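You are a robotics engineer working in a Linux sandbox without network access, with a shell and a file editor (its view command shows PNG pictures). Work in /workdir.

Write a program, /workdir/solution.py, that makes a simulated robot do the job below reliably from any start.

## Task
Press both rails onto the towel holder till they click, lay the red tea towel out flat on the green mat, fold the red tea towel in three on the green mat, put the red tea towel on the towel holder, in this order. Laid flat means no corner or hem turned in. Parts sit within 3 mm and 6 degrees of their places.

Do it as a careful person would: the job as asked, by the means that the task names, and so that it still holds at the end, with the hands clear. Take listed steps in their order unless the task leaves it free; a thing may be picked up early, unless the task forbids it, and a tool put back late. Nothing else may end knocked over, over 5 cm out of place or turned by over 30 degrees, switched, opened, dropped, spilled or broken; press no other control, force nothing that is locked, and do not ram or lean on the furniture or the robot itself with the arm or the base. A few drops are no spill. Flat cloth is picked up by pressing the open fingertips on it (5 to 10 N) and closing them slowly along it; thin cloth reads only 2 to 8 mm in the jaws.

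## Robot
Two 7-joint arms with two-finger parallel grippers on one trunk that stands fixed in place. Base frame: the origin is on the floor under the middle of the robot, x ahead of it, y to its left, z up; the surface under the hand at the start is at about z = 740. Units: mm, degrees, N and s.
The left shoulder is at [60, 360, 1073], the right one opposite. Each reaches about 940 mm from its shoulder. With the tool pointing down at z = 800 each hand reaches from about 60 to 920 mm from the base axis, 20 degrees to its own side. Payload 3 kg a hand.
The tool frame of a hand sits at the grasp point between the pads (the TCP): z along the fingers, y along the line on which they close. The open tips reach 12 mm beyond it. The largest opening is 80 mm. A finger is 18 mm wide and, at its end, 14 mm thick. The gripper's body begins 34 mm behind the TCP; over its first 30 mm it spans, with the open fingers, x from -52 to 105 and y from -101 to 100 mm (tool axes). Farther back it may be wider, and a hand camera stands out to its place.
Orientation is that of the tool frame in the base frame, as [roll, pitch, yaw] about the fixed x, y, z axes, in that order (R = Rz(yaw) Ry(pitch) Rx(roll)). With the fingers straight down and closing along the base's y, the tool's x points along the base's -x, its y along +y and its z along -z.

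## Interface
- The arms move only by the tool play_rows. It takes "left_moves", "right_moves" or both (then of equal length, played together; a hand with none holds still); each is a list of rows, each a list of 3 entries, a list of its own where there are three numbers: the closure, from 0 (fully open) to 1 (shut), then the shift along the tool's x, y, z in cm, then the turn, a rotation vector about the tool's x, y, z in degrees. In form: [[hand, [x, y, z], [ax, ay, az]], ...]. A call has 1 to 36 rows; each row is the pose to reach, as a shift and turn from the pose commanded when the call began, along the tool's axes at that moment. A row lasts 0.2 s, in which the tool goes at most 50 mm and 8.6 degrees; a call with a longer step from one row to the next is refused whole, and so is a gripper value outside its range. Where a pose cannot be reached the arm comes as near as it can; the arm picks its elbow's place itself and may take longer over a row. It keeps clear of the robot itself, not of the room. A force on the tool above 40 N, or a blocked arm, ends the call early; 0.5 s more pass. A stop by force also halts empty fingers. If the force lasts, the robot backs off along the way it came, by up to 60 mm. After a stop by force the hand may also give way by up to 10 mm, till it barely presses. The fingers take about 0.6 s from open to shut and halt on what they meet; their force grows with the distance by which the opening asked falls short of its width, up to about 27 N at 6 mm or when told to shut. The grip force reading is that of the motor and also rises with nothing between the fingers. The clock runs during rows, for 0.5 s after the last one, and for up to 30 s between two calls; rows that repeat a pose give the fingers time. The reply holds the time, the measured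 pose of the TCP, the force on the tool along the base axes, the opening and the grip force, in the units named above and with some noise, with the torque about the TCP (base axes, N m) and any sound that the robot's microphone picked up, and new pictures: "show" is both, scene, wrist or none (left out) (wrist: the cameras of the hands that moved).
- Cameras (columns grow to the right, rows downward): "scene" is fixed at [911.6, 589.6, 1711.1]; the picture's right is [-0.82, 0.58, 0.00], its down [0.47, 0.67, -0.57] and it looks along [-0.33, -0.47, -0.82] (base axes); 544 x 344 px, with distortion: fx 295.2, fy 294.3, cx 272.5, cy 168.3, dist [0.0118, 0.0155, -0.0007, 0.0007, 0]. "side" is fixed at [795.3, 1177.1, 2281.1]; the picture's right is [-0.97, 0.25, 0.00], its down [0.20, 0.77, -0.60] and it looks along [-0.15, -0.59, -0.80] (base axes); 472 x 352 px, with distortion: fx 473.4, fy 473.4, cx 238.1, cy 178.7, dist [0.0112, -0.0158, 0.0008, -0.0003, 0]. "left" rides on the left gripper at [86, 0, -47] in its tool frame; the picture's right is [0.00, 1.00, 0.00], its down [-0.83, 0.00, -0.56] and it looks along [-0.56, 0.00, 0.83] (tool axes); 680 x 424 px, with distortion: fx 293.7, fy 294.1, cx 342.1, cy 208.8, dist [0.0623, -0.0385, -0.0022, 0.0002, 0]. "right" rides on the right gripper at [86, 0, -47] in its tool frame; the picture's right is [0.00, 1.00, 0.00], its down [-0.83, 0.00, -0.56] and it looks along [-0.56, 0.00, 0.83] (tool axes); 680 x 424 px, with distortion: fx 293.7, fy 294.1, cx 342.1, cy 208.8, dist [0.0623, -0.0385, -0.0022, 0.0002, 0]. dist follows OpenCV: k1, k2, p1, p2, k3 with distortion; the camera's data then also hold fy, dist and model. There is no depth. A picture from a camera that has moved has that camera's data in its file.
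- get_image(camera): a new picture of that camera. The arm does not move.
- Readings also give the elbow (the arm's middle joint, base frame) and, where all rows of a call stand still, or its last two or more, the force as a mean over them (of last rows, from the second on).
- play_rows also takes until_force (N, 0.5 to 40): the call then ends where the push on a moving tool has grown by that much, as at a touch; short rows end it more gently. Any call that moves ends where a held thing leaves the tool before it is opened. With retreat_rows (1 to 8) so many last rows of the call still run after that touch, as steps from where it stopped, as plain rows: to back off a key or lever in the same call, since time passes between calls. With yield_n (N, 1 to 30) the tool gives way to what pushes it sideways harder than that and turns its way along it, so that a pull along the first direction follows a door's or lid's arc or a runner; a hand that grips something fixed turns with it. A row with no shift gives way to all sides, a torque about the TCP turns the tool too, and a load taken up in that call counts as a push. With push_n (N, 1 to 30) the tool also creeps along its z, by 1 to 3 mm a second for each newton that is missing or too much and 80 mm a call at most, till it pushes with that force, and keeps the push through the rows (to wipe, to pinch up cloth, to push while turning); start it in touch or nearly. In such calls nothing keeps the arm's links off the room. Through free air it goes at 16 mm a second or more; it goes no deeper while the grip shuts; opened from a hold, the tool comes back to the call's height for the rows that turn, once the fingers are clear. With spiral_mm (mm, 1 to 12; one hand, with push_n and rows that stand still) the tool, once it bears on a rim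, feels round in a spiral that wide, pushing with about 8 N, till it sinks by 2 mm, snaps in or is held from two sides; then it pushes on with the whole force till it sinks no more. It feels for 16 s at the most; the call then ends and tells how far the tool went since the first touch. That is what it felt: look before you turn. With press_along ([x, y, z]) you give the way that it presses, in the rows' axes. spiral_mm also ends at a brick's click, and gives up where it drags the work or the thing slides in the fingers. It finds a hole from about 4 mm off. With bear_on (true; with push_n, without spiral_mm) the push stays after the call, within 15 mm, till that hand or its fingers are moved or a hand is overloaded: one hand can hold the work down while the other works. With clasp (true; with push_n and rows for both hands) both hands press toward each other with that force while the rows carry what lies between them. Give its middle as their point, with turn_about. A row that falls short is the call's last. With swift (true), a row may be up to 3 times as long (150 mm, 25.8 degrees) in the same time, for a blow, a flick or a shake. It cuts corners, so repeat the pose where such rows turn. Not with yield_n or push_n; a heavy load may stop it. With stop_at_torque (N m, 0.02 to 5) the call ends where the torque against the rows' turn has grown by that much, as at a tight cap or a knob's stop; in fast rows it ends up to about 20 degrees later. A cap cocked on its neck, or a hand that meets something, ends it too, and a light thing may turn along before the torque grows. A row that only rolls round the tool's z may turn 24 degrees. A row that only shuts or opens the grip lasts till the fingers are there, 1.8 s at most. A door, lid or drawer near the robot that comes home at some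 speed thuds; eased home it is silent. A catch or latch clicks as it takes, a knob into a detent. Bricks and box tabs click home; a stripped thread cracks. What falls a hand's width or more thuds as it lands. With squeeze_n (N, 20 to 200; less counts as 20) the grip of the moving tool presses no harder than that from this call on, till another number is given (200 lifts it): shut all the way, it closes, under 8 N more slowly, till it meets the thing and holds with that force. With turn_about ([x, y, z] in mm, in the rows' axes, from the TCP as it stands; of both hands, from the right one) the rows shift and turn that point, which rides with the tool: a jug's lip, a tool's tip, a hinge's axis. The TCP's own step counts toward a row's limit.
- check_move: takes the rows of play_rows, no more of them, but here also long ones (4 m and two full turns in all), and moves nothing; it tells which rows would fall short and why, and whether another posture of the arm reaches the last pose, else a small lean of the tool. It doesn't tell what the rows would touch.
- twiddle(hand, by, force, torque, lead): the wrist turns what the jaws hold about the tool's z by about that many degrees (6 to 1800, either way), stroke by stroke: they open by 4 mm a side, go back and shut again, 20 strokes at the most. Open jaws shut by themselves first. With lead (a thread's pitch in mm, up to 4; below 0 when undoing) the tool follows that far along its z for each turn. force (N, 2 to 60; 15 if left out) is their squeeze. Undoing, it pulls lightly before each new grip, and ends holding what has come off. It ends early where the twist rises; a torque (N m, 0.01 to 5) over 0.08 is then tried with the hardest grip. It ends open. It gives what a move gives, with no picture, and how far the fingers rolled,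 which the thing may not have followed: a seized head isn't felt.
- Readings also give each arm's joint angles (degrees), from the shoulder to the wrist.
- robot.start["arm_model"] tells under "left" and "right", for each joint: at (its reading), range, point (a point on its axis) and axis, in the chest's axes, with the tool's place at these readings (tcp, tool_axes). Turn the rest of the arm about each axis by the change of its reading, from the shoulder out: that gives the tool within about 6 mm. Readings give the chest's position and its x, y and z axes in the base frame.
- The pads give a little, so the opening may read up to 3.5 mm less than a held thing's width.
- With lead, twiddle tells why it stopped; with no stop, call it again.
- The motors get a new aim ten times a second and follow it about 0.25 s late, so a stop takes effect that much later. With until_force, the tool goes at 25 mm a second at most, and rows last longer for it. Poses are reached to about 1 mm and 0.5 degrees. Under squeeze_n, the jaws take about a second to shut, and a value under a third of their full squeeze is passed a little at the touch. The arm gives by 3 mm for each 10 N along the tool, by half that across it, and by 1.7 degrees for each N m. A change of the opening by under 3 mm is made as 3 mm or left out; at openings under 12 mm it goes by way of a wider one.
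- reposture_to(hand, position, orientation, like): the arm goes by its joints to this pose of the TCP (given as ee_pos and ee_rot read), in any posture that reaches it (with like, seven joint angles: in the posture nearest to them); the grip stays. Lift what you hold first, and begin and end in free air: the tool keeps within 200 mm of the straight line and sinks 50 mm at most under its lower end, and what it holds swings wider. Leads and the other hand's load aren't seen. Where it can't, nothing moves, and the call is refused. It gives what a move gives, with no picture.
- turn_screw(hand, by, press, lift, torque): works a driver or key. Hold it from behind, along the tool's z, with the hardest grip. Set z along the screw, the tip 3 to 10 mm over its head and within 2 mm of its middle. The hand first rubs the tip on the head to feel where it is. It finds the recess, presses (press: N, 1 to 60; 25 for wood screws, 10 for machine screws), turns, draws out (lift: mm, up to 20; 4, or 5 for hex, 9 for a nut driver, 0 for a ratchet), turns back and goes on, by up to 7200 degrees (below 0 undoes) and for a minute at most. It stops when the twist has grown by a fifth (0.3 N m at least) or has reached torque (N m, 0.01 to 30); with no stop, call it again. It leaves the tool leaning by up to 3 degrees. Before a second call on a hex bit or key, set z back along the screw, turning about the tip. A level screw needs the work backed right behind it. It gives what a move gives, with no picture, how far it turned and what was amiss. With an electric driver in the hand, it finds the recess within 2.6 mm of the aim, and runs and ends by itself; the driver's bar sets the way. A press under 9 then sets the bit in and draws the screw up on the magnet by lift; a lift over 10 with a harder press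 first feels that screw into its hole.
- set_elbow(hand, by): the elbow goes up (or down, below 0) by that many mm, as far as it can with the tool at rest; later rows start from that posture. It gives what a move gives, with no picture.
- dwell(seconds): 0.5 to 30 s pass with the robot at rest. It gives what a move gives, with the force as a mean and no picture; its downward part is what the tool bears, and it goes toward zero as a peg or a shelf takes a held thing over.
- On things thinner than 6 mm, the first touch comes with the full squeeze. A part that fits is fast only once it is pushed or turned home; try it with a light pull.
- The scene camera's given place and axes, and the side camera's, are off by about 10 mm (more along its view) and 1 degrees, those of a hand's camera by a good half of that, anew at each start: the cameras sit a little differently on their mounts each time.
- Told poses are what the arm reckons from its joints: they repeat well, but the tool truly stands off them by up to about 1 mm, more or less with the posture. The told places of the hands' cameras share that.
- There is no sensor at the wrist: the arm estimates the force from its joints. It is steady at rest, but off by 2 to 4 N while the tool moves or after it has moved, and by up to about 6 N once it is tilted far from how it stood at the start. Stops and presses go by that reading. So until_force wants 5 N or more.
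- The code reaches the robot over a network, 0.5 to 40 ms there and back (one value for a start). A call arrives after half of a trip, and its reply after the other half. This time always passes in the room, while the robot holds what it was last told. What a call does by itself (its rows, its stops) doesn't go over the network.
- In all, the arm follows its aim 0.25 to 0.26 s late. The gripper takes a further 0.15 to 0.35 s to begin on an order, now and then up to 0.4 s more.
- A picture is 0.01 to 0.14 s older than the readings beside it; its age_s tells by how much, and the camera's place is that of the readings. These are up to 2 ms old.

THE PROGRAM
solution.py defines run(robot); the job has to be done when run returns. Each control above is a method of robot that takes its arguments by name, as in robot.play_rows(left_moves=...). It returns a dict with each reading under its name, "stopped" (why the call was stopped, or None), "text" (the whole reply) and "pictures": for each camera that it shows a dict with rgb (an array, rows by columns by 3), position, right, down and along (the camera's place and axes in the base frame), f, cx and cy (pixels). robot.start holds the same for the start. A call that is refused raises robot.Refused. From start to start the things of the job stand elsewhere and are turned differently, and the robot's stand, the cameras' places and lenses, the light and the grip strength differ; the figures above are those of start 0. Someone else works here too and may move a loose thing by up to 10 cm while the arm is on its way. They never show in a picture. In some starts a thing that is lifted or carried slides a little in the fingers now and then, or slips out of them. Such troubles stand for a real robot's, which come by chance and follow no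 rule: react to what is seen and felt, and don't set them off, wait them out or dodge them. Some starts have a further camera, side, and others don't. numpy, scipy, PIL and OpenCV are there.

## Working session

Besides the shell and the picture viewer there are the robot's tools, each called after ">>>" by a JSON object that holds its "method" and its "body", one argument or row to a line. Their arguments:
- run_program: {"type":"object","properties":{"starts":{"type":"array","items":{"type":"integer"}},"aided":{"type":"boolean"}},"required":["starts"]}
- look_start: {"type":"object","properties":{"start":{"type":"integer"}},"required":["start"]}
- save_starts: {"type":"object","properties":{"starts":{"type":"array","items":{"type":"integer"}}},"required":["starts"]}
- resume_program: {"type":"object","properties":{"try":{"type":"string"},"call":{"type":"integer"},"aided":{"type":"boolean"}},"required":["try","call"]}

Start 0 reads:
time_s: 0.0
left_ee_pos: [462.2, 274.2, 1094.3]
left_ee_rot: [180.0, 0.1, -180.0]
left_contact_force: [0.0, 0.0, 0.0]
left_wrist_torque: [0.0, 0.0, 0.0]
left_width: 79.9
left_grip_force: 0.0
left_joint angles: [4.8, -25.1, 6.6, 140.8, 3.1, 64.1, 9.4]
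left_elbow: [-1.1, 355.1, 1394.1]
right_ee_pos: [579.2, -228.1, 1045.5]
right_ee_rot: [-180.0, 0.0, -179.9]
right_contact_force: [0.0, 0.0, 0.0]
right_wrist_torque: [0.0, 0.0, 0.0]
right_width: 79.9
right_grip_force: 0.0
right_joint angles: [9.9, -0.5, 4.3, 123.1, 0.0, 57.4, 14.1]
right_elbow: [137.0, -340.0, 1389.9]
chest position: [0.1, 0.1, 1073.1]
chest axes: [[1.0, 0.0004, 0.0], [-0.0004, 1.0, 0.0], [0.0, 0.0, 1.0]]
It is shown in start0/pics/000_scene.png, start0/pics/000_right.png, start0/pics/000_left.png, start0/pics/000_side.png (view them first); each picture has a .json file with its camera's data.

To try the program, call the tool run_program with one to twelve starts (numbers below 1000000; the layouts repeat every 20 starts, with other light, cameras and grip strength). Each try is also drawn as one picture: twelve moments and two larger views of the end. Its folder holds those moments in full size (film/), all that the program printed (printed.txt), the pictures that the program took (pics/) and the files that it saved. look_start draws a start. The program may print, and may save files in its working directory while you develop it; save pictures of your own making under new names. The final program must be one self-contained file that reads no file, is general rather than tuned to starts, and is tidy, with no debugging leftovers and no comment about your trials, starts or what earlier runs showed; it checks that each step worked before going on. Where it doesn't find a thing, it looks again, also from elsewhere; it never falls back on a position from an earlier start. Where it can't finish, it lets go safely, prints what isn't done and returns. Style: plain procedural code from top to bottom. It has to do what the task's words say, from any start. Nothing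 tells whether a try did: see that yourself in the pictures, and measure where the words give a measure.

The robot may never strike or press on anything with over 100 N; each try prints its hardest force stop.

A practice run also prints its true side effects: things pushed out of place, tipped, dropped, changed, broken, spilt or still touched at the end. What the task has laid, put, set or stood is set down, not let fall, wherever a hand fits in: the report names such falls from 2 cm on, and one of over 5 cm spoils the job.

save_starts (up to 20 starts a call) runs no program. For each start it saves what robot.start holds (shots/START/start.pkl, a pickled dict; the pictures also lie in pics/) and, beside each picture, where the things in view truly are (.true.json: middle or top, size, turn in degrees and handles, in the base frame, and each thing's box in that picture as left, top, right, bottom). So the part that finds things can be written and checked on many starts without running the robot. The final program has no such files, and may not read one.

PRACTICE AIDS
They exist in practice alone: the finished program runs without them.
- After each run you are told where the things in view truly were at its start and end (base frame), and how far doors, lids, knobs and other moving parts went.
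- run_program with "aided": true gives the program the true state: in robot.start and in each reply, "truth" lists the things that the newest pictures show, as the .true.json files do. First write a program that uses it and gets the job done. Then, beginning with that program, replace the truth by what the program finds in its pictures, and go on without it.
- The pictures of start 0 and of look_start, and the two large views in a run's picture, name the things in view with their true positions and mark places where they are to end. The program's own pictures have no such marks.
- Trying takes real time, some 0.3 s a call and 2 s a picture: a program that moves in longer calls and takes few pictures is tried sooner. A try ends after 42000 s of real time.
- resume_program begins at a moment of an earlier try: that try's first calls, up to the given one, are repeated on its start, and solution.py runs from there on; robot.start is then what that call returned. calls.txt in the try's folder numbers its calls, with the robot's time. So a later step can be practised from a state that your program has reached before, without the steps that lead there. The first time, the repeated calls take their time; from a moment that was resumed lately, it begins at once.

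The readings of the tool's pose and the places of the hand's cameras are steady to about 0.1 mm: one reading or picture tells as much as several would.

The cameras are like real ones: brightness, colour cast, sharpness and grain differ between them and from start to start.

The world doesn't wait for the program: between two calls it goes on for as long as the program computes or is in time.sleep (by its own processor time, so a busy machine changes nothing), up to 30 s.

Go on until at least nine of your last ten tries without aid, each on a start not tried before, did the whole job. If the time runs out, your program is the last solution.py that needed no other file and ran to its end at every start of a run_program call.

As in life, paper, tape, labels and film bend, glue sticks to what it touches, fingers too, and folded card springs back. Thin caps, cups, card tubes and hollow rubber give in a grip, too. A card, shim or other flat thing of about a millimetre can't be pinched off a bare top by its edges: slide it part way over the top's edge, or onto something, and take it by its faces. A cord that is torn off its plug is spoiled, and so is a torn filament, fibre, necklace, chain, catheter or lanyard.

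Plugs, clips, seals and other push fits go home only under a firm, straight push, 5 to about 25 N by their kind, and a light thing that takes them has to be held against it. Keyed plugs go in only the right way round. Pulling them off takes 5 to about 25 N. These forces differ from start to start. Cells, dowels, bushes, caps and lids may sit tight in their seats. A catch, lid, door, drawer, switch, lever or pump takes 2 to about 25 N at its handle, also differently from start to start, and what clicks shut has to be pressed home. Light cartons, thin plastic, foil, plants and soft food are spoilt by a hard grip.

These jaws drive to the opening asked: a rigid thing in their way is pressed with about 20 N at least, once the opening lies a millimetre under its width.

```bash
cd /workdir; ls -laR . | head -50; cat start0/pics/*.json; nproc; free -g; python3 -c "import numpy, scipy, cv2, PIL; print(numpy.__version__, scipy.__version__, cv2.__version__)"
```

```text
.:
total 16
drwxr-xr-x  4 agent agent 4096 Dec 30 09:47 .
drwxr-xr-x 22 root  root  4096 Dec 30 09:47 ..
drwxr-xr-x  2 agent agent 4096 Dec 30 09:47 pics
drwxr-xr-x  3 agent agent 4096 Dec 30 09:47 start0

./pics:
total 8
drwxr-xr-x 2 agent agent 4096 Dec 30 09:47 .
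drwxr-xr-x 4 agent agent 4096 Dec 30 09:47 ..

./start0:
total 12
drwxr-xr-x 3 agent agent 4096 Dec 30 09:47 .
drwxr-xr-x 4 agent agent 4096 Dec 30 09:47 ..
drwxr-xr-x 2 agent agent 4096 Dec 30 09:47 pics

./start0/pics:
total 1196
drwxr-xr-x 2 agent agent   4096 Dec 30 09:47 .
drwxr-xr-x 3 agent agent   4096 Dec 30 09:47 ..
-rw-r--r-- 1 agent agent    273 Jan  1  1970 000_left.json
-rw-r--r-- 1 agent agent 415134 Jan  1  1970 000_left.png
-rw-r--r-- 1 agent agent    273 Jan  1  1970 000_right.json
-rw-r--r-- 1 agent agent 268223 Jan  1  1970 000_right.png
-rw-r--r-- 1 agent agent    273 Jan  1  1970 000_scene.json
-rw-r--r-- 1 agent agent 264474 Jan  1  1970 000_scene.png
-rw-r--r-- 1 agent agent    275 Jan  1  1970 000_side.json
-rw-r--r-- 1 agent agent 243935 Jan  1  1970 000_side.png
{"position": [378.3, 274.9, 1141.6], "right": [-0.0017, 1.0, -0.0003], "down": [0.8255, 0.0016, 0.5644], "along": [0.5644, 0.0006, -0.8255], "f": 293.7, "cx": 342.1, "cy": 208.8, "fy": 294.1, "dist": [0.0623, -0.0385, -0.0022, 0.0002, 0], "model": "radial", "age_s": 0.124}{"position": [493.8, -227.7, 1094.0], "right": [-0.0029, 1.0, 0.0001], "down": [0.8257, 0.0023, 0.5641], "along": [0.5641, 0.0018, -0.8257], "f": 293.7, "cx": 342.1, "cy": 208.8, "fy": 294.1, "dist": [0.0623, -0.0385, -0.0022, 0.0002, 0], "model": "radial", "age_s": 0.112}{"position": [911.6, 589.6, 1711.1], "right": [-0.818, 0.5752, 0.0], "down": [0.4727, 0.6722, -0.5698], "along": [-0.3278, -0.4661, -0.8218], "f": 295.2, "cx": 272.5, "cy": 168.3, "fy": 294.3, "dist": [0.0118, 0.0155, -0.0007, 0.0007, 0], "model": "radial", "age_s": 0.098}{"position": [795.3, 1177.1, 2281.1], "right": [-0.9683, 0.2497, 0.0], "down": [0.1989, 0.7714, -0.6045], "along": [-0.151, -0.5853, -0.7966], "f": 473.4, "cx": 238.1, "cy": 178.7, "fy":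 473.4, "dist": [0.0112, -0.0158, 0.0008, -0.0003, 0], "model": "radial", "age_s": 0.109}2
               total        used        free      shared  buff/cache   available
Mem:               3           0           3           0           0           3
Swap:              0           0           0
2.3.5 1.16.1 4.12.0
```

View /workdir/start0/pics/000_scene.png

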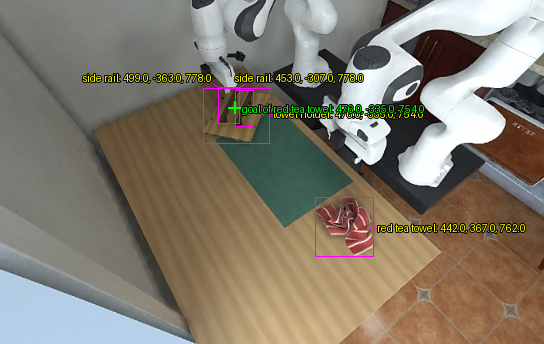

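View /workdir/start0/pics/000_right.png

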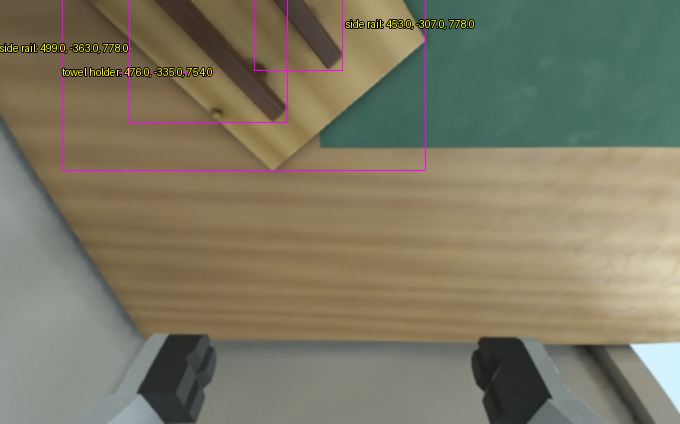

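View /workdir/start0/pics/000_left.png

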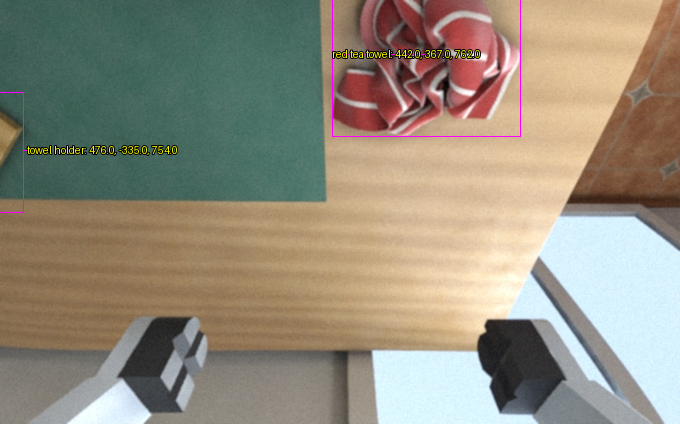

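View /workdir/start0/pics/000_side.png

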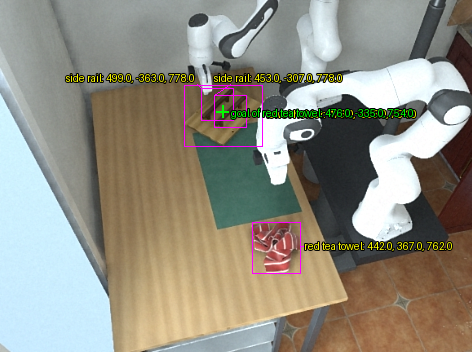

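>>> {"method": "save_starts", "body": {
  "starts": [0,1,2,3,4,5,6,7,8,9,10,11,12,13,14,15,16,17,18,19]
}}

```text
shots/0: start.pkl, pics/000_scene.true.json, pics/000_right.true.json, pics/000_left.true.json, pics/000_side.true.json
shots/1: start.pkl, pics/000_scene.true.json, pics/000_right.true.json, pics/000_left.true.json, pics/000_side.true.json
shots/2: start.pkl, pics/000_scene.true.json, pics/000_right.true.json, pics/000_left.true.json, pics/000_side.true.json
shots/3: start.pkl, pics/000_scene.true.json, pics/000_right.true.json, pics/000_left.true.json, pics/000_side.true.json
shots/4: start.pkl, pics/000_scene.true.json, pics/000_right.true.json, pics/000_left.true.json, pics/000_side.true.json
shots/5: start.pkl, pics/000_scene.true.json, pics/000_right.true.json, pics/000_left.true.json, pics/000_side.true.json
shots/6: start.pkl, pics/000_scene.true.json, pics/000_right.true.json, pics/000_left.true.json, pics/000_side.true.json
shots/7: start.pkl, pics/000_scene.true.json, pics/000_right.true.json, pics/000_left.true.json, pics/000_side.true.json
shots/8: start.pkl, pics/000_scene.true.json, pics/000_right.true.json, pics/000_left.true.json, pics/000_side.true.json
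shots/9: start.pkl, pics/000_scene.true.json, pics/000_right.true.json, pics/000_left.true.json, pics/000_side.true.json
shots/10: start.pkl, pics/000_scene.true.json, pics/000_right.true.json, pics/000_left.true.json, pics/000_side.true.json
shots/11: start.pkl, pics/000_scene.true.json, pics/000_right.true.json, pics/000_left.true.json, pics/000_side.true.json
shots/12: start.pkl, pics/000_scene.true.json, pics/000_right.true.json, pics/000_left.true.json, pics/000_side.true.json
shots/13: start.pkl, pics/000_scene.true.json, pics/000_right.true.json, pics/000_left.true.json, pics/000_side.true.json
shots/14: start.pkl, pics/000_scene.true.json, pics/000_right.true.json, pics/000_left.true.json, pics/000_side.true.json
shots/15: start.pkl, pics/000_scene.true.json, pics/000_right.true.json, pics/000_left.true.json, pics/000_side.true.json
shots/16: start.pkl, pics/000_scene.true.json, pics/000_right.true.json, pics/000_left.true.json, pics/000_side.true.json
shots/17: start.pkl, pics/000_scene.true.json, pics/000_right.true.json, pics/000_left.true.json, pics/000_side.true.json
shots/18: start.pkl, pics/000_scene.true.json, pics/000_right.true.json, pics/000_left.true.json, pics/000_side.true.json
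shots/19: start.pkl, pics/000_scene.true.json, pics/000_right.true.json, pics/000_left.true.json, pics/000_side.true.json
```

```bash
cd /workdir; ls shots/0 shots/0/pics; cat shots/0/pics/000_scene.true.json; echo; cat shots/1/pics/000_scene.true.json; echo; python3 -c "
import pickle
d=pickle.load(open('shots/0/start.pkl','rb'))
for k,v in d.items():
    if k=='pictures':
        for c,p in v.items(): print(c,{a:(b if a!='rgb' else b.shape) for a,b in p.items()})
    else: print(k,v)
"
```

```text
shots/0:
pics
start.pkl

shots/0/pics:
000_left.json
000_left.png
000_left.true.json
000_right.json
000_right.png
000_right.true.json
000_scene.json
000_scene.png
000_scene.true.json
000_side.json
000_side.png
000_side.true.json
{"time_s": 0.0, "things": [{"name": "towel holder", "centre": [476.0, -335.0, 754.0], "size": [220.0, 310.0, 28.0], "yaw": 130.0, "tilt": 0, "foot_top_z": [740.0, 768.0], "box": [203, 88, 269, 143]}, {"name": "side rail", "centre": [453.0, -307.0, 778.0], "size": [18.0, 220.0, 48.0], "yaw": 130.0, "tilt": 0, "foot_top_z": [754.0, 802.0], "box": [235, 90, 253, 126]}, {"name": "side rail", "centre": [499.0, -363.0, 778.0], "size": [18.0, 220.0, 48.0], "yaw": 130.0, "tilt": 0, "foot_top_z": [754.0, 802.0], "box": [218, 87, 239, 123]}, {"name": "red tea towel", "centre": [442.0, 367.0, 762.0], "corners": [[380.0, 301.0, 771.0], [506.0, 261.0, 742.0], [508.0, 469.0, 742.0], [438.0, 480.0, 743.0]], "top_z": 813.0, "own_corners": [[473.0, 348.0, 741.0], [506.0, 261.0, 742.0], [362.0, 409.0, 741.0], [508.0, 469.0, 742.0]], "lies_open": 0.21, "box": [315, 197, 373, 256]}, {"name": "green mat", "top": [470.0, -5.0, 740.0], "size": [510.0, 340.0], "yaw": -90.0}, {"name": "towel holder", "top": [476.0, -335.0, 754.0], "size": [180.0, 310.0], "yaw": 130.0}]}
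{"time_s": 0.0, "things": [{"name": "towel holder", "centre": [644.0, -203.0, 754.0], "size": [220.0, 310.0, 28.0], "yaw": -129.0, "tilt": 0, "foot_top_z": [740.0, 768.0], "box": [103, 155, 229, 244]}, {"name": "side rail", "centre": [621.0, -231.0, 778.0], "size": [18.0, 220.0, 48.0], "yaw": -129.0, "tilt": 0, "foot_top_z": [754.0, 802.0], "box": [117, 163, 201, 193]}, {"name": "side rail", "centre": [666.0, -175.0, 778.0], "size": [18.0, 220.0, 48.0], "yaw": -129.0, "tilt": 0, "foot_top_z": [754.0, 802.0], "box": [119, 183, 205, 214]}, {"name": "red tea towel", "centre": [497.0, 426.0, 763.0], "corners": [[441.0, 537.0, 744.0], [427.0, 361.0, 774.0], [559.0, 303.0, 766.0], [537.0, 563.0, 745.0]], "top_z": 805.0, "own_corners": [[532.0, 392.0, 741.0], [559.0, 303.0, 766.0], [416.0, 449.0, 741.0], [535.0, 562.0, 741.0]], "lies_open": 0.25, "box": [345, 236, 462, 323]}, {"name": "green mat", "top": [620.0, 45.0, 740.0], "size": [510.0, 340.0], "yaw": -90.0}, {"name": "towel holder", "top": [644.0, -203.0, 754.0], "size": [180.0, 310.0], "yaw": -129.0}]}
stopped None
text time_s: 0.0
left_ee_pos: [462.2, 274.2, 1094.3]
left_ee_rot: [180.0, 0.1, -180.0]
left_contact_force: [0.0, 0.0, 0.0]
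left_wrist_torque: [0.0, 0.0, 0.0]
left_width: 79.9
left_grip_force: 0.0
left_joint angles: [4.8, -25.1, 6.6, 140.8, 3.1, 64.1, 9.4]
left_elbow: [-1.1, 355.1, 1394.1]
right_ee_pos: [579.2, -228.1, 1045.5]
right_ee_rot: [-180.0, 0.0, -179.9]
right_contact_force: [0.0, 0.0, 0.0]
right_wrist_torque: [0.0, 0.0, 0.0]
right_width: 79.9
right_grip_force: 0.0
right_joint angles: [9.9, -0.5, 4.3, 123.1, 0.0, 57.4, 14.1]
right_elbow: [137.0, -340.0, 1389.9]
chest position: [0.1, 0.1, 1073.1]
chest axes: [[1.0, 0.0004, 0.0], [-0.0004, 1.0, 0.0], [0.0, 0.0, 1.0]]
time_s 0.0
left_ee_pos [462.2, 274.2, 1094.3]
left_ee_rot [180.0, 0.1, -180.0]
left_contact_force [0.0, 0.0, 0.0]
left_wrist_torque [0.0, 0.0, 0.0]
left_width 79.9
left_grip_force 0.0
left_joint angles [4.8, -25.1, 6.6, 140.8, 3.1, 64.1, 9.4]
left_elbow [-1.1, 355.1, 1394.1]
right_ee_pos [579.2, -228.1, 1045.5]
right_ee_rot [-180.0, 0.0, -179.9]
right_contact_force [0.0, 0.0, 0.0]
right_wrist_torque [0.0, 0.0, 0.0]
right_width 79.9
right_grip_force 0.0
right_joint angles [9.9, -0.5, 4.3, 123.1, 0.0, 57.4, 14.1]
right_elbow [137.0, -340.0, 1389.9]
chest position [0.1, 0.1, 1073.1]
chest axes [[1.0, 0.0004, 0.0], [-0.0004, 1.0, 0.0], [0.0, 0.0, 1.0]]
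scene {'position': array([ 911.6,  589.6, 1711.1]), 'right': array([-0.818 ,  0.5752,  0.    ]), 'down': array([ 0.4727,  0.6722, -0.5698]), 'along': array([-0.3278, -0.4661, -0.8218]), 'f': 295.2, 'cx': 272.5, 'cy': 168.3, 'fy': 294.3, 'dist': array([ 0.0118,  0.0155, -0.0007,  0.0007,  0.    ]), 'model': 'radial', 'age_s': 0.098, 'rgb': (344, 544, 3)}
right {'position': array([ 493.8, -227.7, 1094. ]), 'right': array([-2.9e-03,  1.0e+00,  1.0e-04]), 'down': array([0.8257, 0.0023, 0.5641]), 'along': array([ 0.5641,  0.0018, -0.8257]), 'f': 293.7, 'cx': 342.1, 'cy': 208.8, 'fy': 294.1, 'dist': array([ 0.0623, -0.0385, -0.0022,  0.0002,  0.    ]), 'model': 'radial', 'age_s': 0.112, 'rgb': (424, 680, 3)}
left {'position': array([ 378.3,  274.9, 1141.6]), 'right': array([-1.7e-03,  1.0e+00, -3.0e-04]), 'down': array([0.8255, 0.0016, 0.5644]), 'along': array([ 5.644e-01,  6.000e-04, -8.255e-01]), 'f': 293.7, 'cx': 342.1, 'cy': 208.8, 'fy': 294.1, 'dist': array([ 0.0623, -0.0385, -0.0022,  0.0002,  0.    ]), 'model': 'radial', 'age_s': 0.124, 'rgb': (424, 680, 3)}
side {'position': array([ 795.3, 1177.1, 2281.1]), 'right': array([-0.9683,  0.2497,  0.    ]), 'down': array([ 0.1989,  0.7714, -0.6045]), 'along': array([-0.151 , -0.5853, -0.7966]), 'f': 473.4, 'cx': 238.1, 'cy': 178.7, 'fy': 473.4, 'dist': array([ 0.0112, -0.0158,  0.0008, -0.0003,  0.    ]), 'model': 'radial', 'age_s': 0.109, 'rgb': (352, 472, 3)}
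arm_model {'left': {'at': [4.77, -25.11, 6.63, 140.79, 3.12, 64.14, 9.39], 'range': [[-164.0, 164.0], [-99.0, 99.0], [-164.0, 164.0], [6.0, 174.0], [-164.0, 164.0], [-33.0, 179.0], [-209.0, 119.0]], 'point': [[60.0, 360.0, 0.0], [60.0, 360.0, 0.0], [-73.6, 371.2, 286.1], [-0.5, 355.5, 320.9], [375.2, 288.6, 228.0], [375.2, 288.6, 228.0], [462.2, 274.2, 121.1]], 'axis': [[0.0, 0.0, -1.0], [0.0832, 0.9965, 0.0], [0.4228, -0.0353, -0.9055], [0.1868, 0.9812, 0.049], [-0.8882, 0.1474, 0.4352], [0.1637, 0.9865, -0.0001], [-0.001, 0.0002, 1.0]], 'slides': [False, False, False, False, False, False, False], 'tcp': [462.3, 274.2, 21.1], 'tool_axes': [[-1.0, 0.0005, -0.001], [0.0005, 1.0, -0.0002], [0.001, -0.0002, -1.0]]}, 'right': {'at': [9.92, -0.53, 4.29, 123.11, 0.05, 57.41, 14.14], 'range': [[-164.0, 164.0], [-99.0, 99.0], [-164.0, 164.0], [6.0, 174.0], [-164.0, 164.0], [-33.0, 179.0], [-209.0, 119.0]], 'point': [[60.0, -360.0, 0.0], [60.0, -360.0, 0.0], [57.1, -360.5, 316.0], [137.1, -340.3, 316.8], [493.9, -250.1, 179.5], [493.9, -250.1, 179.5], [579.2, -228.5, 72.6]], 'axis': [[0.0, 0.0, 1.0], [-0.1722, 0.9851, 0.0], [-0.0092, -0.0016, 1.0], [-0.2453, 0.9694, -0.0007], [0.817, 0.2064, -0.5384], [-0.2449, 0.9696, 0.0], [0.0003, 0.0001, -1.0]], 'slides': [False, False, False, False, False, False, False], 'tcp': [579.3, -228.5, -27.4], 'tool_axes': [[-1.0, -0.0007, -0.0003], [-0.0007, 1.0, 0.0001], [0.0003, 0.0001, -1.0]]}}
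```

```bash
cd /workdir; python3 -c "
import json,pickle
for s in range(20):
    t=json.load(open(f'shots/{s}/pics/000_scene.true.json'))['things']
    d=pickle.load(open(f'shots/{s}/start.pkl','rb'))
    print('--',s,[ (c,d[c]['rgb'].shape[:2],d[c]['f']) for c in ('scene','side','left') if c in d], d['scene']['position'], d['chest position'], d['left_ee_pos'], d['right_ee_pos'])
    for x in t:
        print('   ',{k:v for k,v in x.items() if k not in ('box','corners','tilt')})
"
python3 -c "
import cv2,numpy as np
for cam in ['scene']:
  for half in (0,1):
    ims=[]
    for s in range(half*10,half*10+10):
        im=cv2.imread(f'/workdir/shots/{s}/pics/000_{cam}.png'); im=cv2.resize(im,(600,400)); cv2.putText(im,str(s),(5,25),0,1,(0,255,255),2); ims.append(im)
    ims+= [np.zeros_like(ims[0])]*2
    cv2.imwrite(f'/tmp/m{half}.png',np.vstack([np.hstack(ims[i:i+3]) for i in range(0,12,3)]))
"
```

```text
Traceback (most recent call last):
  File "<string>", line 6, in <module>
    print('--',s,[ (c,d[c]['rgb'].shape[:2],d[c]['f']) for c in ('scene','side','left') if c in d], d['scene']['position'], d['chest position'], d['left_ee_pos'], d['right_ee_pos'])
                                                                                                    ~^^^^^^^^^
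KeyError: 'scene'
```

View /tmp/m0.png

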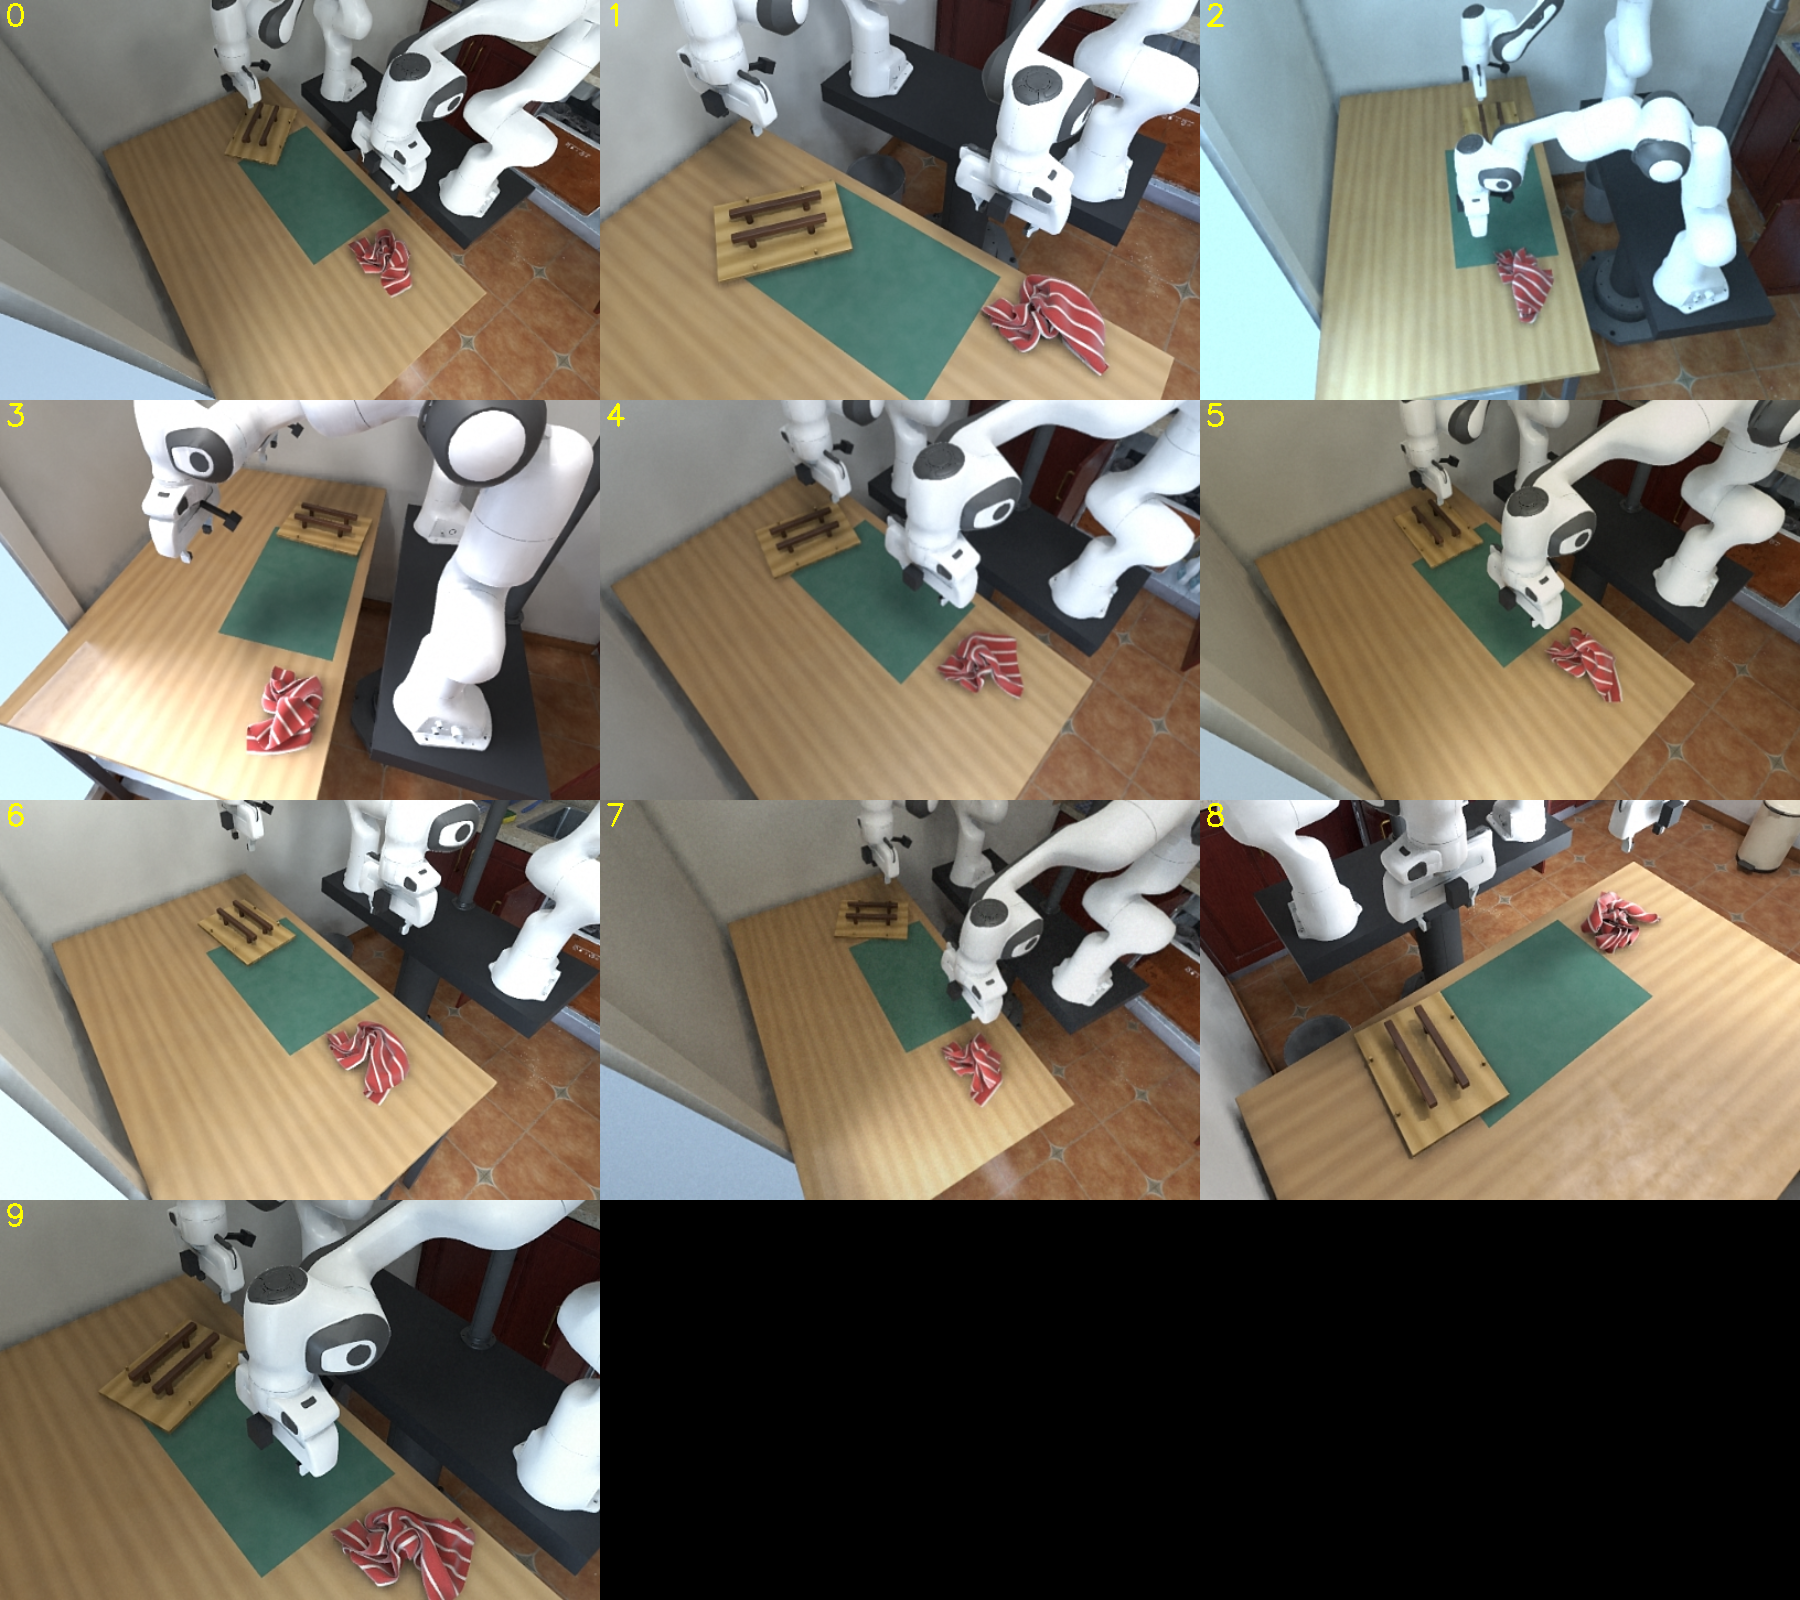

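View /tmp/m1.png

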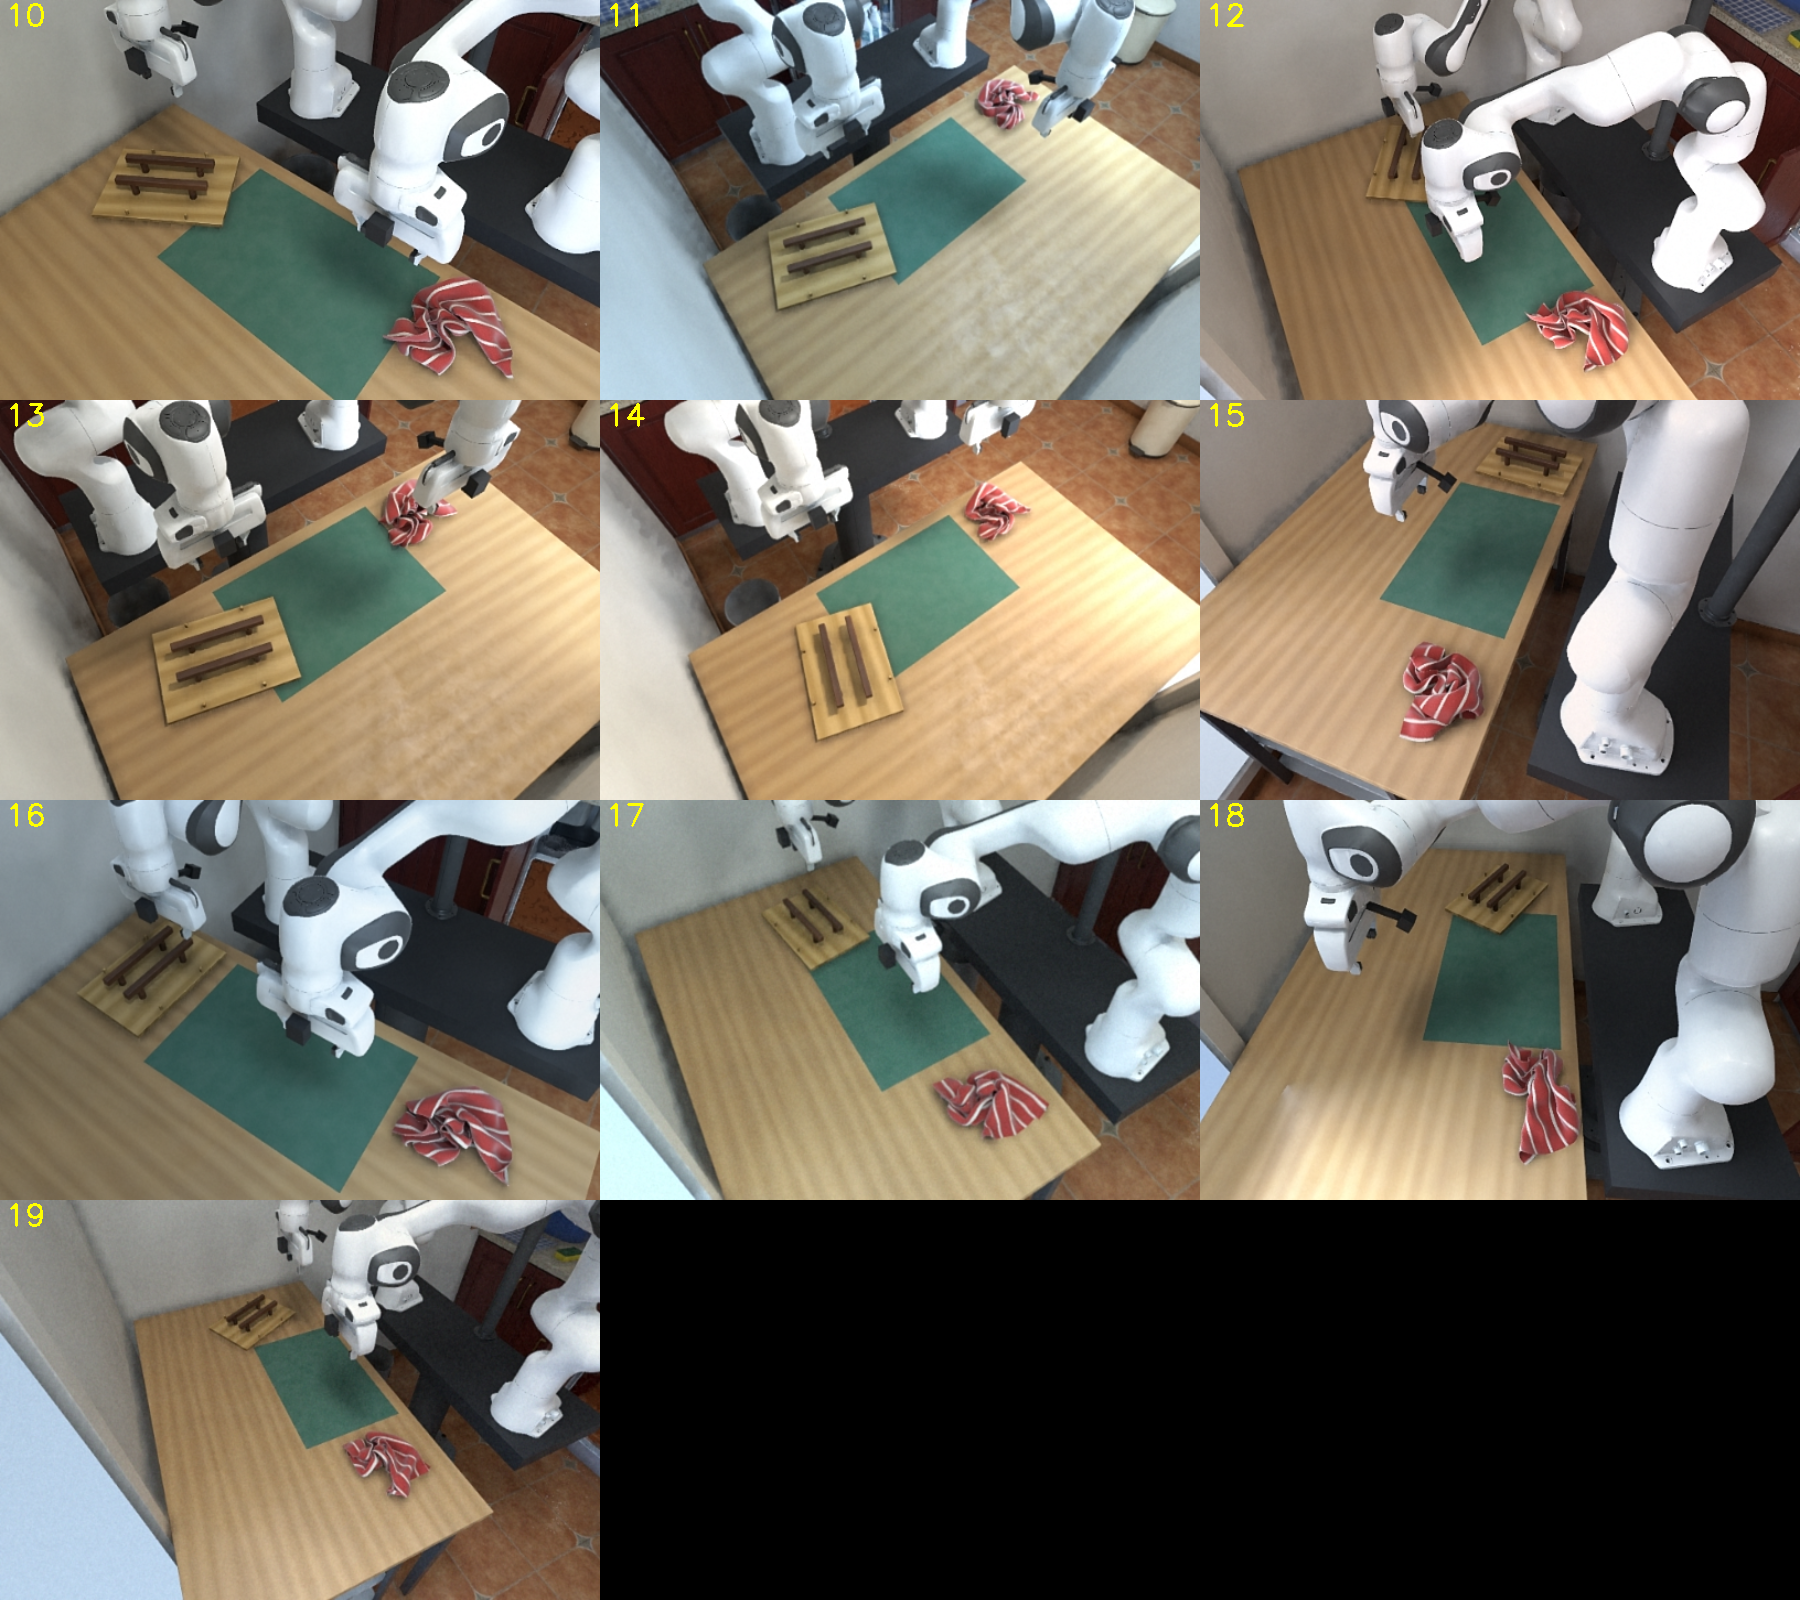

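```bash
cd /workdir; python3 -c "
import json,pickle
for s in range(20):
    t=json.load(open(f'shots/{s}/pics/000_scene.true.json'))['things']
    d=pickle.load(open(f'shots/{s}/start.pkl','rb'))
    P=d['pictures']
    print('--',s,[ (c,P[c]['rgb'].shape[:2],P[c]['f']) for c in P], P['scene']['position'], d['chest position'], d['left_ee_pos'], d['right_ee_pos'])
    o=''
    for x in t:
        if x['name']=='red tea towel': o+=f\" towel {x['centre']} own {x['own_corners']}\"
        else: o+=f\" {x['name'][-6:]} {x.get('centre',x.get('top'))} {x['size'] if s==0 or x['name']=='green mat' else ''} {x['yaw']}|\"
    print(o.replace('.0',''))
"
```

```text
-- 0 [('scene', (344, 544), 295.2), ('right', (424, 680), 293.7), ('left', (424, 680), 293.7), ('side', (352, 472), 473.4)] [ 911.6  589.6 1711.1] [0.1, 0.1, 1073.1] [462.2, 274.2, 1094.3] [579.2, -228.1, 1045.5]
 holder [476, -335, 754] [220, 310, 28] 130| e rail [453, -307, 778] [18, 220, 48] 130| e rail [499, -363, 778] [18, 220, 48] 130| towel [442, 367, 762] own [[473, 348, 741], [506, 261, 742], [362, 409, 741], [508, 469, 742]] en mat [470, -5, 740] [510, 340] -90| holder [476, -335, 754] [180, 310] 130|
-- 1 [('scene', (344, 544), 449.3), ('right', (424, 680), 293.7), ('left', (424, 680), 293.7), ('side', (352, 472), 473.4)] [1084.5  452.2 1702.2] [-0.1, 0.2, 1073.0] [515.5, 294.4, 1011.8] [653.0, -228.8, 1072.3]
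 holder [644, -203, 754]  -129| e rail [621, -231, 778]  -129| e rail [666, -175, 778]  -129| towel [497, 426, 763] own [[532, 392, 741], [559, 303, 766], [416, 449, 741], [535, 562, 741]] en mat [620, 45, 740] [510, 340] -90| holder [644, -203, 754]  -129|
-- 2 [('scene', (344, 544), 466.4), ('right', (424, 680), 293.7), ('left', (424, 680), 293.7), ('side', (352, 472), 404.3)] [ 686.8 1080.4 2168.6] [-0.1, 0.0, 1072.9] [655.7, 190.1, 983.5] [592.7, -317.2, 1009.6]
 holder [544, -363, 754]  1| e rail [580, -362, 778]  1| e rail [508, -364, 778]  1| towel [531, 269, 763] own [[555, 244, 741], [612, 171, 765], [433, 248, 741], [553, 396, 741]] en mat [570, -55, 740] [510, 340] -90| holder [544, -363, 754]  1|
-- 3 [('scene', (344, 544), 321.0), ('right', (424, 680), 293.7), ('left', (424, 680), 293.7), ('side', (352, 472), 473.4)] [ 230.3  831.1 1532.1] [-0.2, 0.0, 1073.0] [608.8, 325.1, 1084.0] [615.5, -136.6, 1062.8]
 holder [451, -245, 754]  -96| e rail [448, -280, 778]  -96| e rail [455, -209, 778]  -96| towel [369, 459, 761] own [[396, 440, 741], [440, 370, 763], [303, 479, 786], [434, 582, 741]] en mat [470, 45, 740] [510, 340] -90|
-- 4 [('scene', (344, 544), 319.7), ('right', (424, 680), 293.7), ('left', (424, 680), 293.7), ('side', (352, 472), 357.2)] [ 885.9  381.7 1695. ] [0.2, -0.2, 1073.1] [552.4, 133.2, 1093.0] [507.2, -259.8, 1066.4]
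 holder [503, -437, 754]  73| e rail [514, -403, 778]  73| e rail [492, -471, 778]  73| towel [451, 271, 762] own [[490, 251, 741], [549, 195, 766], [346, 327, 741], [422, 402, 741]] en mat [470, -105, 740] [510, 340] -90| holder [503, -437, 754]  73|
-- 5 [('scene', (344, 544), 318.8), ('right', (424, 680), 293.7), ('left', (424, 680), 293.7), ('side', (352, 472), 473.4)] [1002.1  559.  1643.5] [-0.1, -0.0, 1072.9] [656.7, 215.9, 1005.8] [575.8, -287.5, 986.9]
 holder [527, -388, 754]  176| e rail [491, -385, 778]  176| e rail [563, -391, 778]  176| towel [495, 332, 767] own [[516, 312, 741], [574, 243, 767], [432, 313, 743], [506, 478, 741]] en mat [520, -55, 740] [510, 340] -90| holder [527, -388, 754]  176|
-- 6 [('scene', (344, 544), 323.7), ('right', (424, 680), 293.7), ('left', (424, 680), 293.7), ('side', (352, 472), 473.4)] [1092.   611.2 1537.5] [-0.1, -0.1, 1073.0] [491.3, 158.0, 1040.8] [605.7, -338.5, 1075.8]
 holder [619, -375, 754]  7| e rail [654, -371, 778]  7| e rail [583, -379, 778]  7| towel [620, 274, 760] own [[651, 249, 741], [679, 159, 764], [536, 316, 742], [695, 393, 741]] en mat [620, -105, 740] [510, 340] -90| holder [619, -375, 754]  7|
-- 7 [('scene', (344, 544), 281.3), ('right', (424, 680), 293.7), ('left', (424, 680), 293.7), ('side', (352, 472), 353.8)] [ 956.6  679.3 1713.9] [-0.1, 0.1, 1073.2] [597.6, 350.3, 1016.4] [607.2, -134.7, 1090.3]
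 holder [583, -304, 754]  60| e rail [601, -273, 778]  60| e rail [565, -335, 778]  60| towel [558, 433, 764] own [[584, 412, 741], [638, 341, 762], [479, 461, 772], [617, 555, 743]] en mat [570, 45, 740] [510, 340] -90| holder [583, -304, 754]  60|
-- 8 [('scene', (344, 544), 379.8), ('right', (424, 680), 293.7), ('left', (424, 680), 293.7), ('side', (352, 472), 364.1)] [1054.8 -553.6 1556.8] [0.1, -0.0, 1073.0] [638.5, 158.1, 1079.7] [542.1, -255.7, 1052.7]
 holder [601, -382, 754]  84| e rail [605, -346, 778]  84| e rail [598, -418, 778]  84| towel [568, 256, 762] own [[596, 231, 741], [625, 151, 771], [448, 332, 742], [634, 378, 747]] en mat [620, -105, 740] [510, 340] -90| holder [601, -382, 754]  84|
-- 9 [('scene', (344, 544), 466.4), ('right', (424, 680), 293.7), ('left', (424, 680), 293.7), ('side', (352, 472), 473.4)] [ 845.6  513.3 1601.8] [-0.0, 0.1, 1073.1] [550.7, 108.6, 983.4] [424.4, -294.3, 998.4]
 holder [501, -381, 754]  109| e rail [489, -347, 778]  109| e rail [512, -415, 778]  109| towel [413, 270, 761] own [[447, 247, 741], [498, 170, 763], [280, 293, 743], [431, 401, 741]] en mat [470, -105, 740] [510, 340] -90| holder [501, -381, 754]  109|
-- 10 [('scene', (344, 544), 454.2), ('right', (424, 680), 293.7), ('left', (424, 680), 293.7), ('side', (352, 472), 368.4)] [1010.5  370.2 1648.1] [0.1, -0.1, 1072.8] [534.8, 153.4, 1005.0] [515.1, -403.1, 1042.6]
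 holder [537, -440, 754]  -147| e rail [506, -460, 778]  -147| e rail [567, -421, 778]  -147| towel [449, 265, 762] own [[494, 265, 741], [554, 182, 776], [329, 277, 745], [466, 401, 757]] en mat [520, -55, 740] [510, 340] -90| holder [537, -440, 754]  -147|
-- 11 [('scene', (344, 544), 341.5), ('right', (424, 680), 293.7), ('left', (424, 680), 293.7), ('side', (352, 472), 349.1)] [ 920.4 -587.2 1673.3] [0.1, -0.2, 1072.9] [667.2, 112.9, 1027.3] [410.0, -324.3, 1047.5]
 holder [456, -450, 754]  -21| e rail [490, -463, 778]  -21| e rail [423, -436, 778]  -21| towel [384, 328, 763] own [[424, 312, 741], [460, 227, 767], [327, 335, 741], [441, 447, 758]] en mat [470, -105, 740] [510, 340] -90| holder [456, -450, 754]  -21|
-- 12 [('scene', (344, 544), 466.4), ('right', (424, 680), 293.7), ('left', (424, 680), 293.7), ('side', (352, 472), 473.4)] [ 886.9  825.  1930.2] [-0.2, 0.0, 1072.9] [642.1, 191.1, 1049.7] [586.7, -232.4, 1007.8]
 holder [562, -341, 754]  146| e rail [532, -321, 778]  146| e rail [592, -361, 778]  146| towel [402, 374, 758] own [[442, 362, 741], [509, 282, 762], [331, 378, 741], [458, 480, 750]] en mat [470, 45, 740] [510, 340] -90| holder [562, -341, 754]  146|
-- 13 [('scene', (344, 544), 381.1), ('right', (424, 680), 293.7), ('left', (424, 680), 293.7), ('side', (352, 472), 442.6)] [ 973.  -390.8 1664.4] [-0.1, 0.1, 1072.9] [633.3, 188.2, 1057.2] [463.5, -244.9, 1020.1]
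 holder [524, -316, 754]  -15| e rail [559, -325, 778]  -15| e rail [489, -307, 778]  -15| towel [456, 335, 761] own [[495, 308, 742], [518, 218, 765], [355, 441, 742], [490, 457, 742]] en mat [520, -5, 740] [510, 340] -90| holder [524, -316, 754]  -15|
-- 14 [('scene', (344, 544), 337.8), ('right', (424, 680), 293.7), ('left', (424, 680), 293.7), ('side', (352, 472), 393.6)] [1081.1 -486.4 1693.2] [-0.1, -0.0, 1073.1] [558.0, 153.6, 1088.8] [483.3, -313.1, 1030.3]
 holder [693, -396, 754]  -107| e rail [682, -431, 778]  -107| e rail [703, -362, 778]  -107| towel [539, 270, 762] own [[579, 259, 742], [608, 164, 769], [431, 311, 743], [599, 388, 751]] en mat [620, -105, 740] [510, 340] -90| holder [693, -396, 754]  -107|
-- 15 [('scene', (344, 544), 372.5), ('right', (424, 680), 293.7), ('left', (424, 680), 293.7), ('side', (352, 472), 399.2)] [ 111.4  756.1 1529.5] [0.1, 0.1, 1073.0] [548.1, 157.2, 991.3] [568.4, -338.3, 1074.2]
 holder [449, -415, 754]  86| e rail [452, -379, 778]  86| e rail [447, -451, 778]  86| towel [384, 417, 760] own [[423, 397, 741], [475, 323, 742], [290, 449, 741], [420, 535, 741]] en mat [470, -5, 740] [510, 340] -90| holder [449, -415, 754]  86|
-- 16 [('scene', (344, 544), 454.5), ('right', (424, 680), 293.7), ('left', (424, 680), 293.7), ('side', (352, 472), 473.4)] [ 942.9  292.4 1672.1] [0.1, 0.1, 1072.8] [534.2, 26.2, 998.6] [455.7, -382.5, 981.1]
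 holder [446, -514, 754]  88| e rail [447, -478, 778]  88| e rail [444, -550, 778]  88| towel [418, 273, 763] own [[450, 255, 741], [496, 181, 767], [302, 305, 743], [464, 405, 754]] en mat [470, -105, 740] [510, 340] -90| holder [446, -514, 754]  88|
-- 17 [('scene', (344, 544), 464.1), ('right', (424, 680), 293.7), ('left', (424, 680), 293.7), ('side', (352, 472), 318.6)] [ 918.1  747.5 1874. ] [0.0, -0.0, 1073.1] [548.8, 107.3, 1075.5] [580.9, -363.0, 1078.2]
 holder [548, -468, 754]  -172| e rail [513, -473, 778]  -172| e rail [584, -463, 778]  -172| towel [437, 305, 759] own [[476, 298, 741], [526, 206, 760], [348, 406, 741], [501, 380, 749]] en mat [470, -105, 740] [510, 340] -90| holder [548, -468, 754]  -172|
-- 18 [('scene', (344, 544), 358.3), ('right', (424, 680), 293.7), ('left', (424, 680), 293.7), ('side', (352, 472), 338.7)] [ 370.3  764.1 1532.9] [-0.1, 0.1, 1072.9] [653.5, 224.2, 1041.9] [445.8, -292.7, 1085.2]
 holder [449, -380, 754]  -29| e rail [481, -398, 778]  -29| e rail [418, -363, 778]  -29| towel [305, 309, 763] own [[337, 285, 741], [379, 213, 784], [225, 312, 743], [327, 470, 745]] en mat [420, -55, 740] [510, 340] -90| holder [449, -380, 754]  -29|
-- 19 [('scene', (344, 544), 309.5), ('right', (424, 680), 293.7), ('left', (424, 680), 293.7), ('side', (352, 472), 473.4)] [1002.1  739.7 1606.4] [0.1, -0.0, 1073.2] [618.0, 153.0, 1062.1] [583.0, -246.0, 1074.7]
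 holder [687, -463, 754]  -62| e rail [704, -495, 778]  -62| e rail [670, -432, 778]  -62| towel [553, 328, 761] own [[588, 309, 741], [636, 234, 742], [432, 404, 743], [603, 430, 752]] en mat [570, -55, 740] [510, 340] -90| holder [687, -463, 754]  -62|
```

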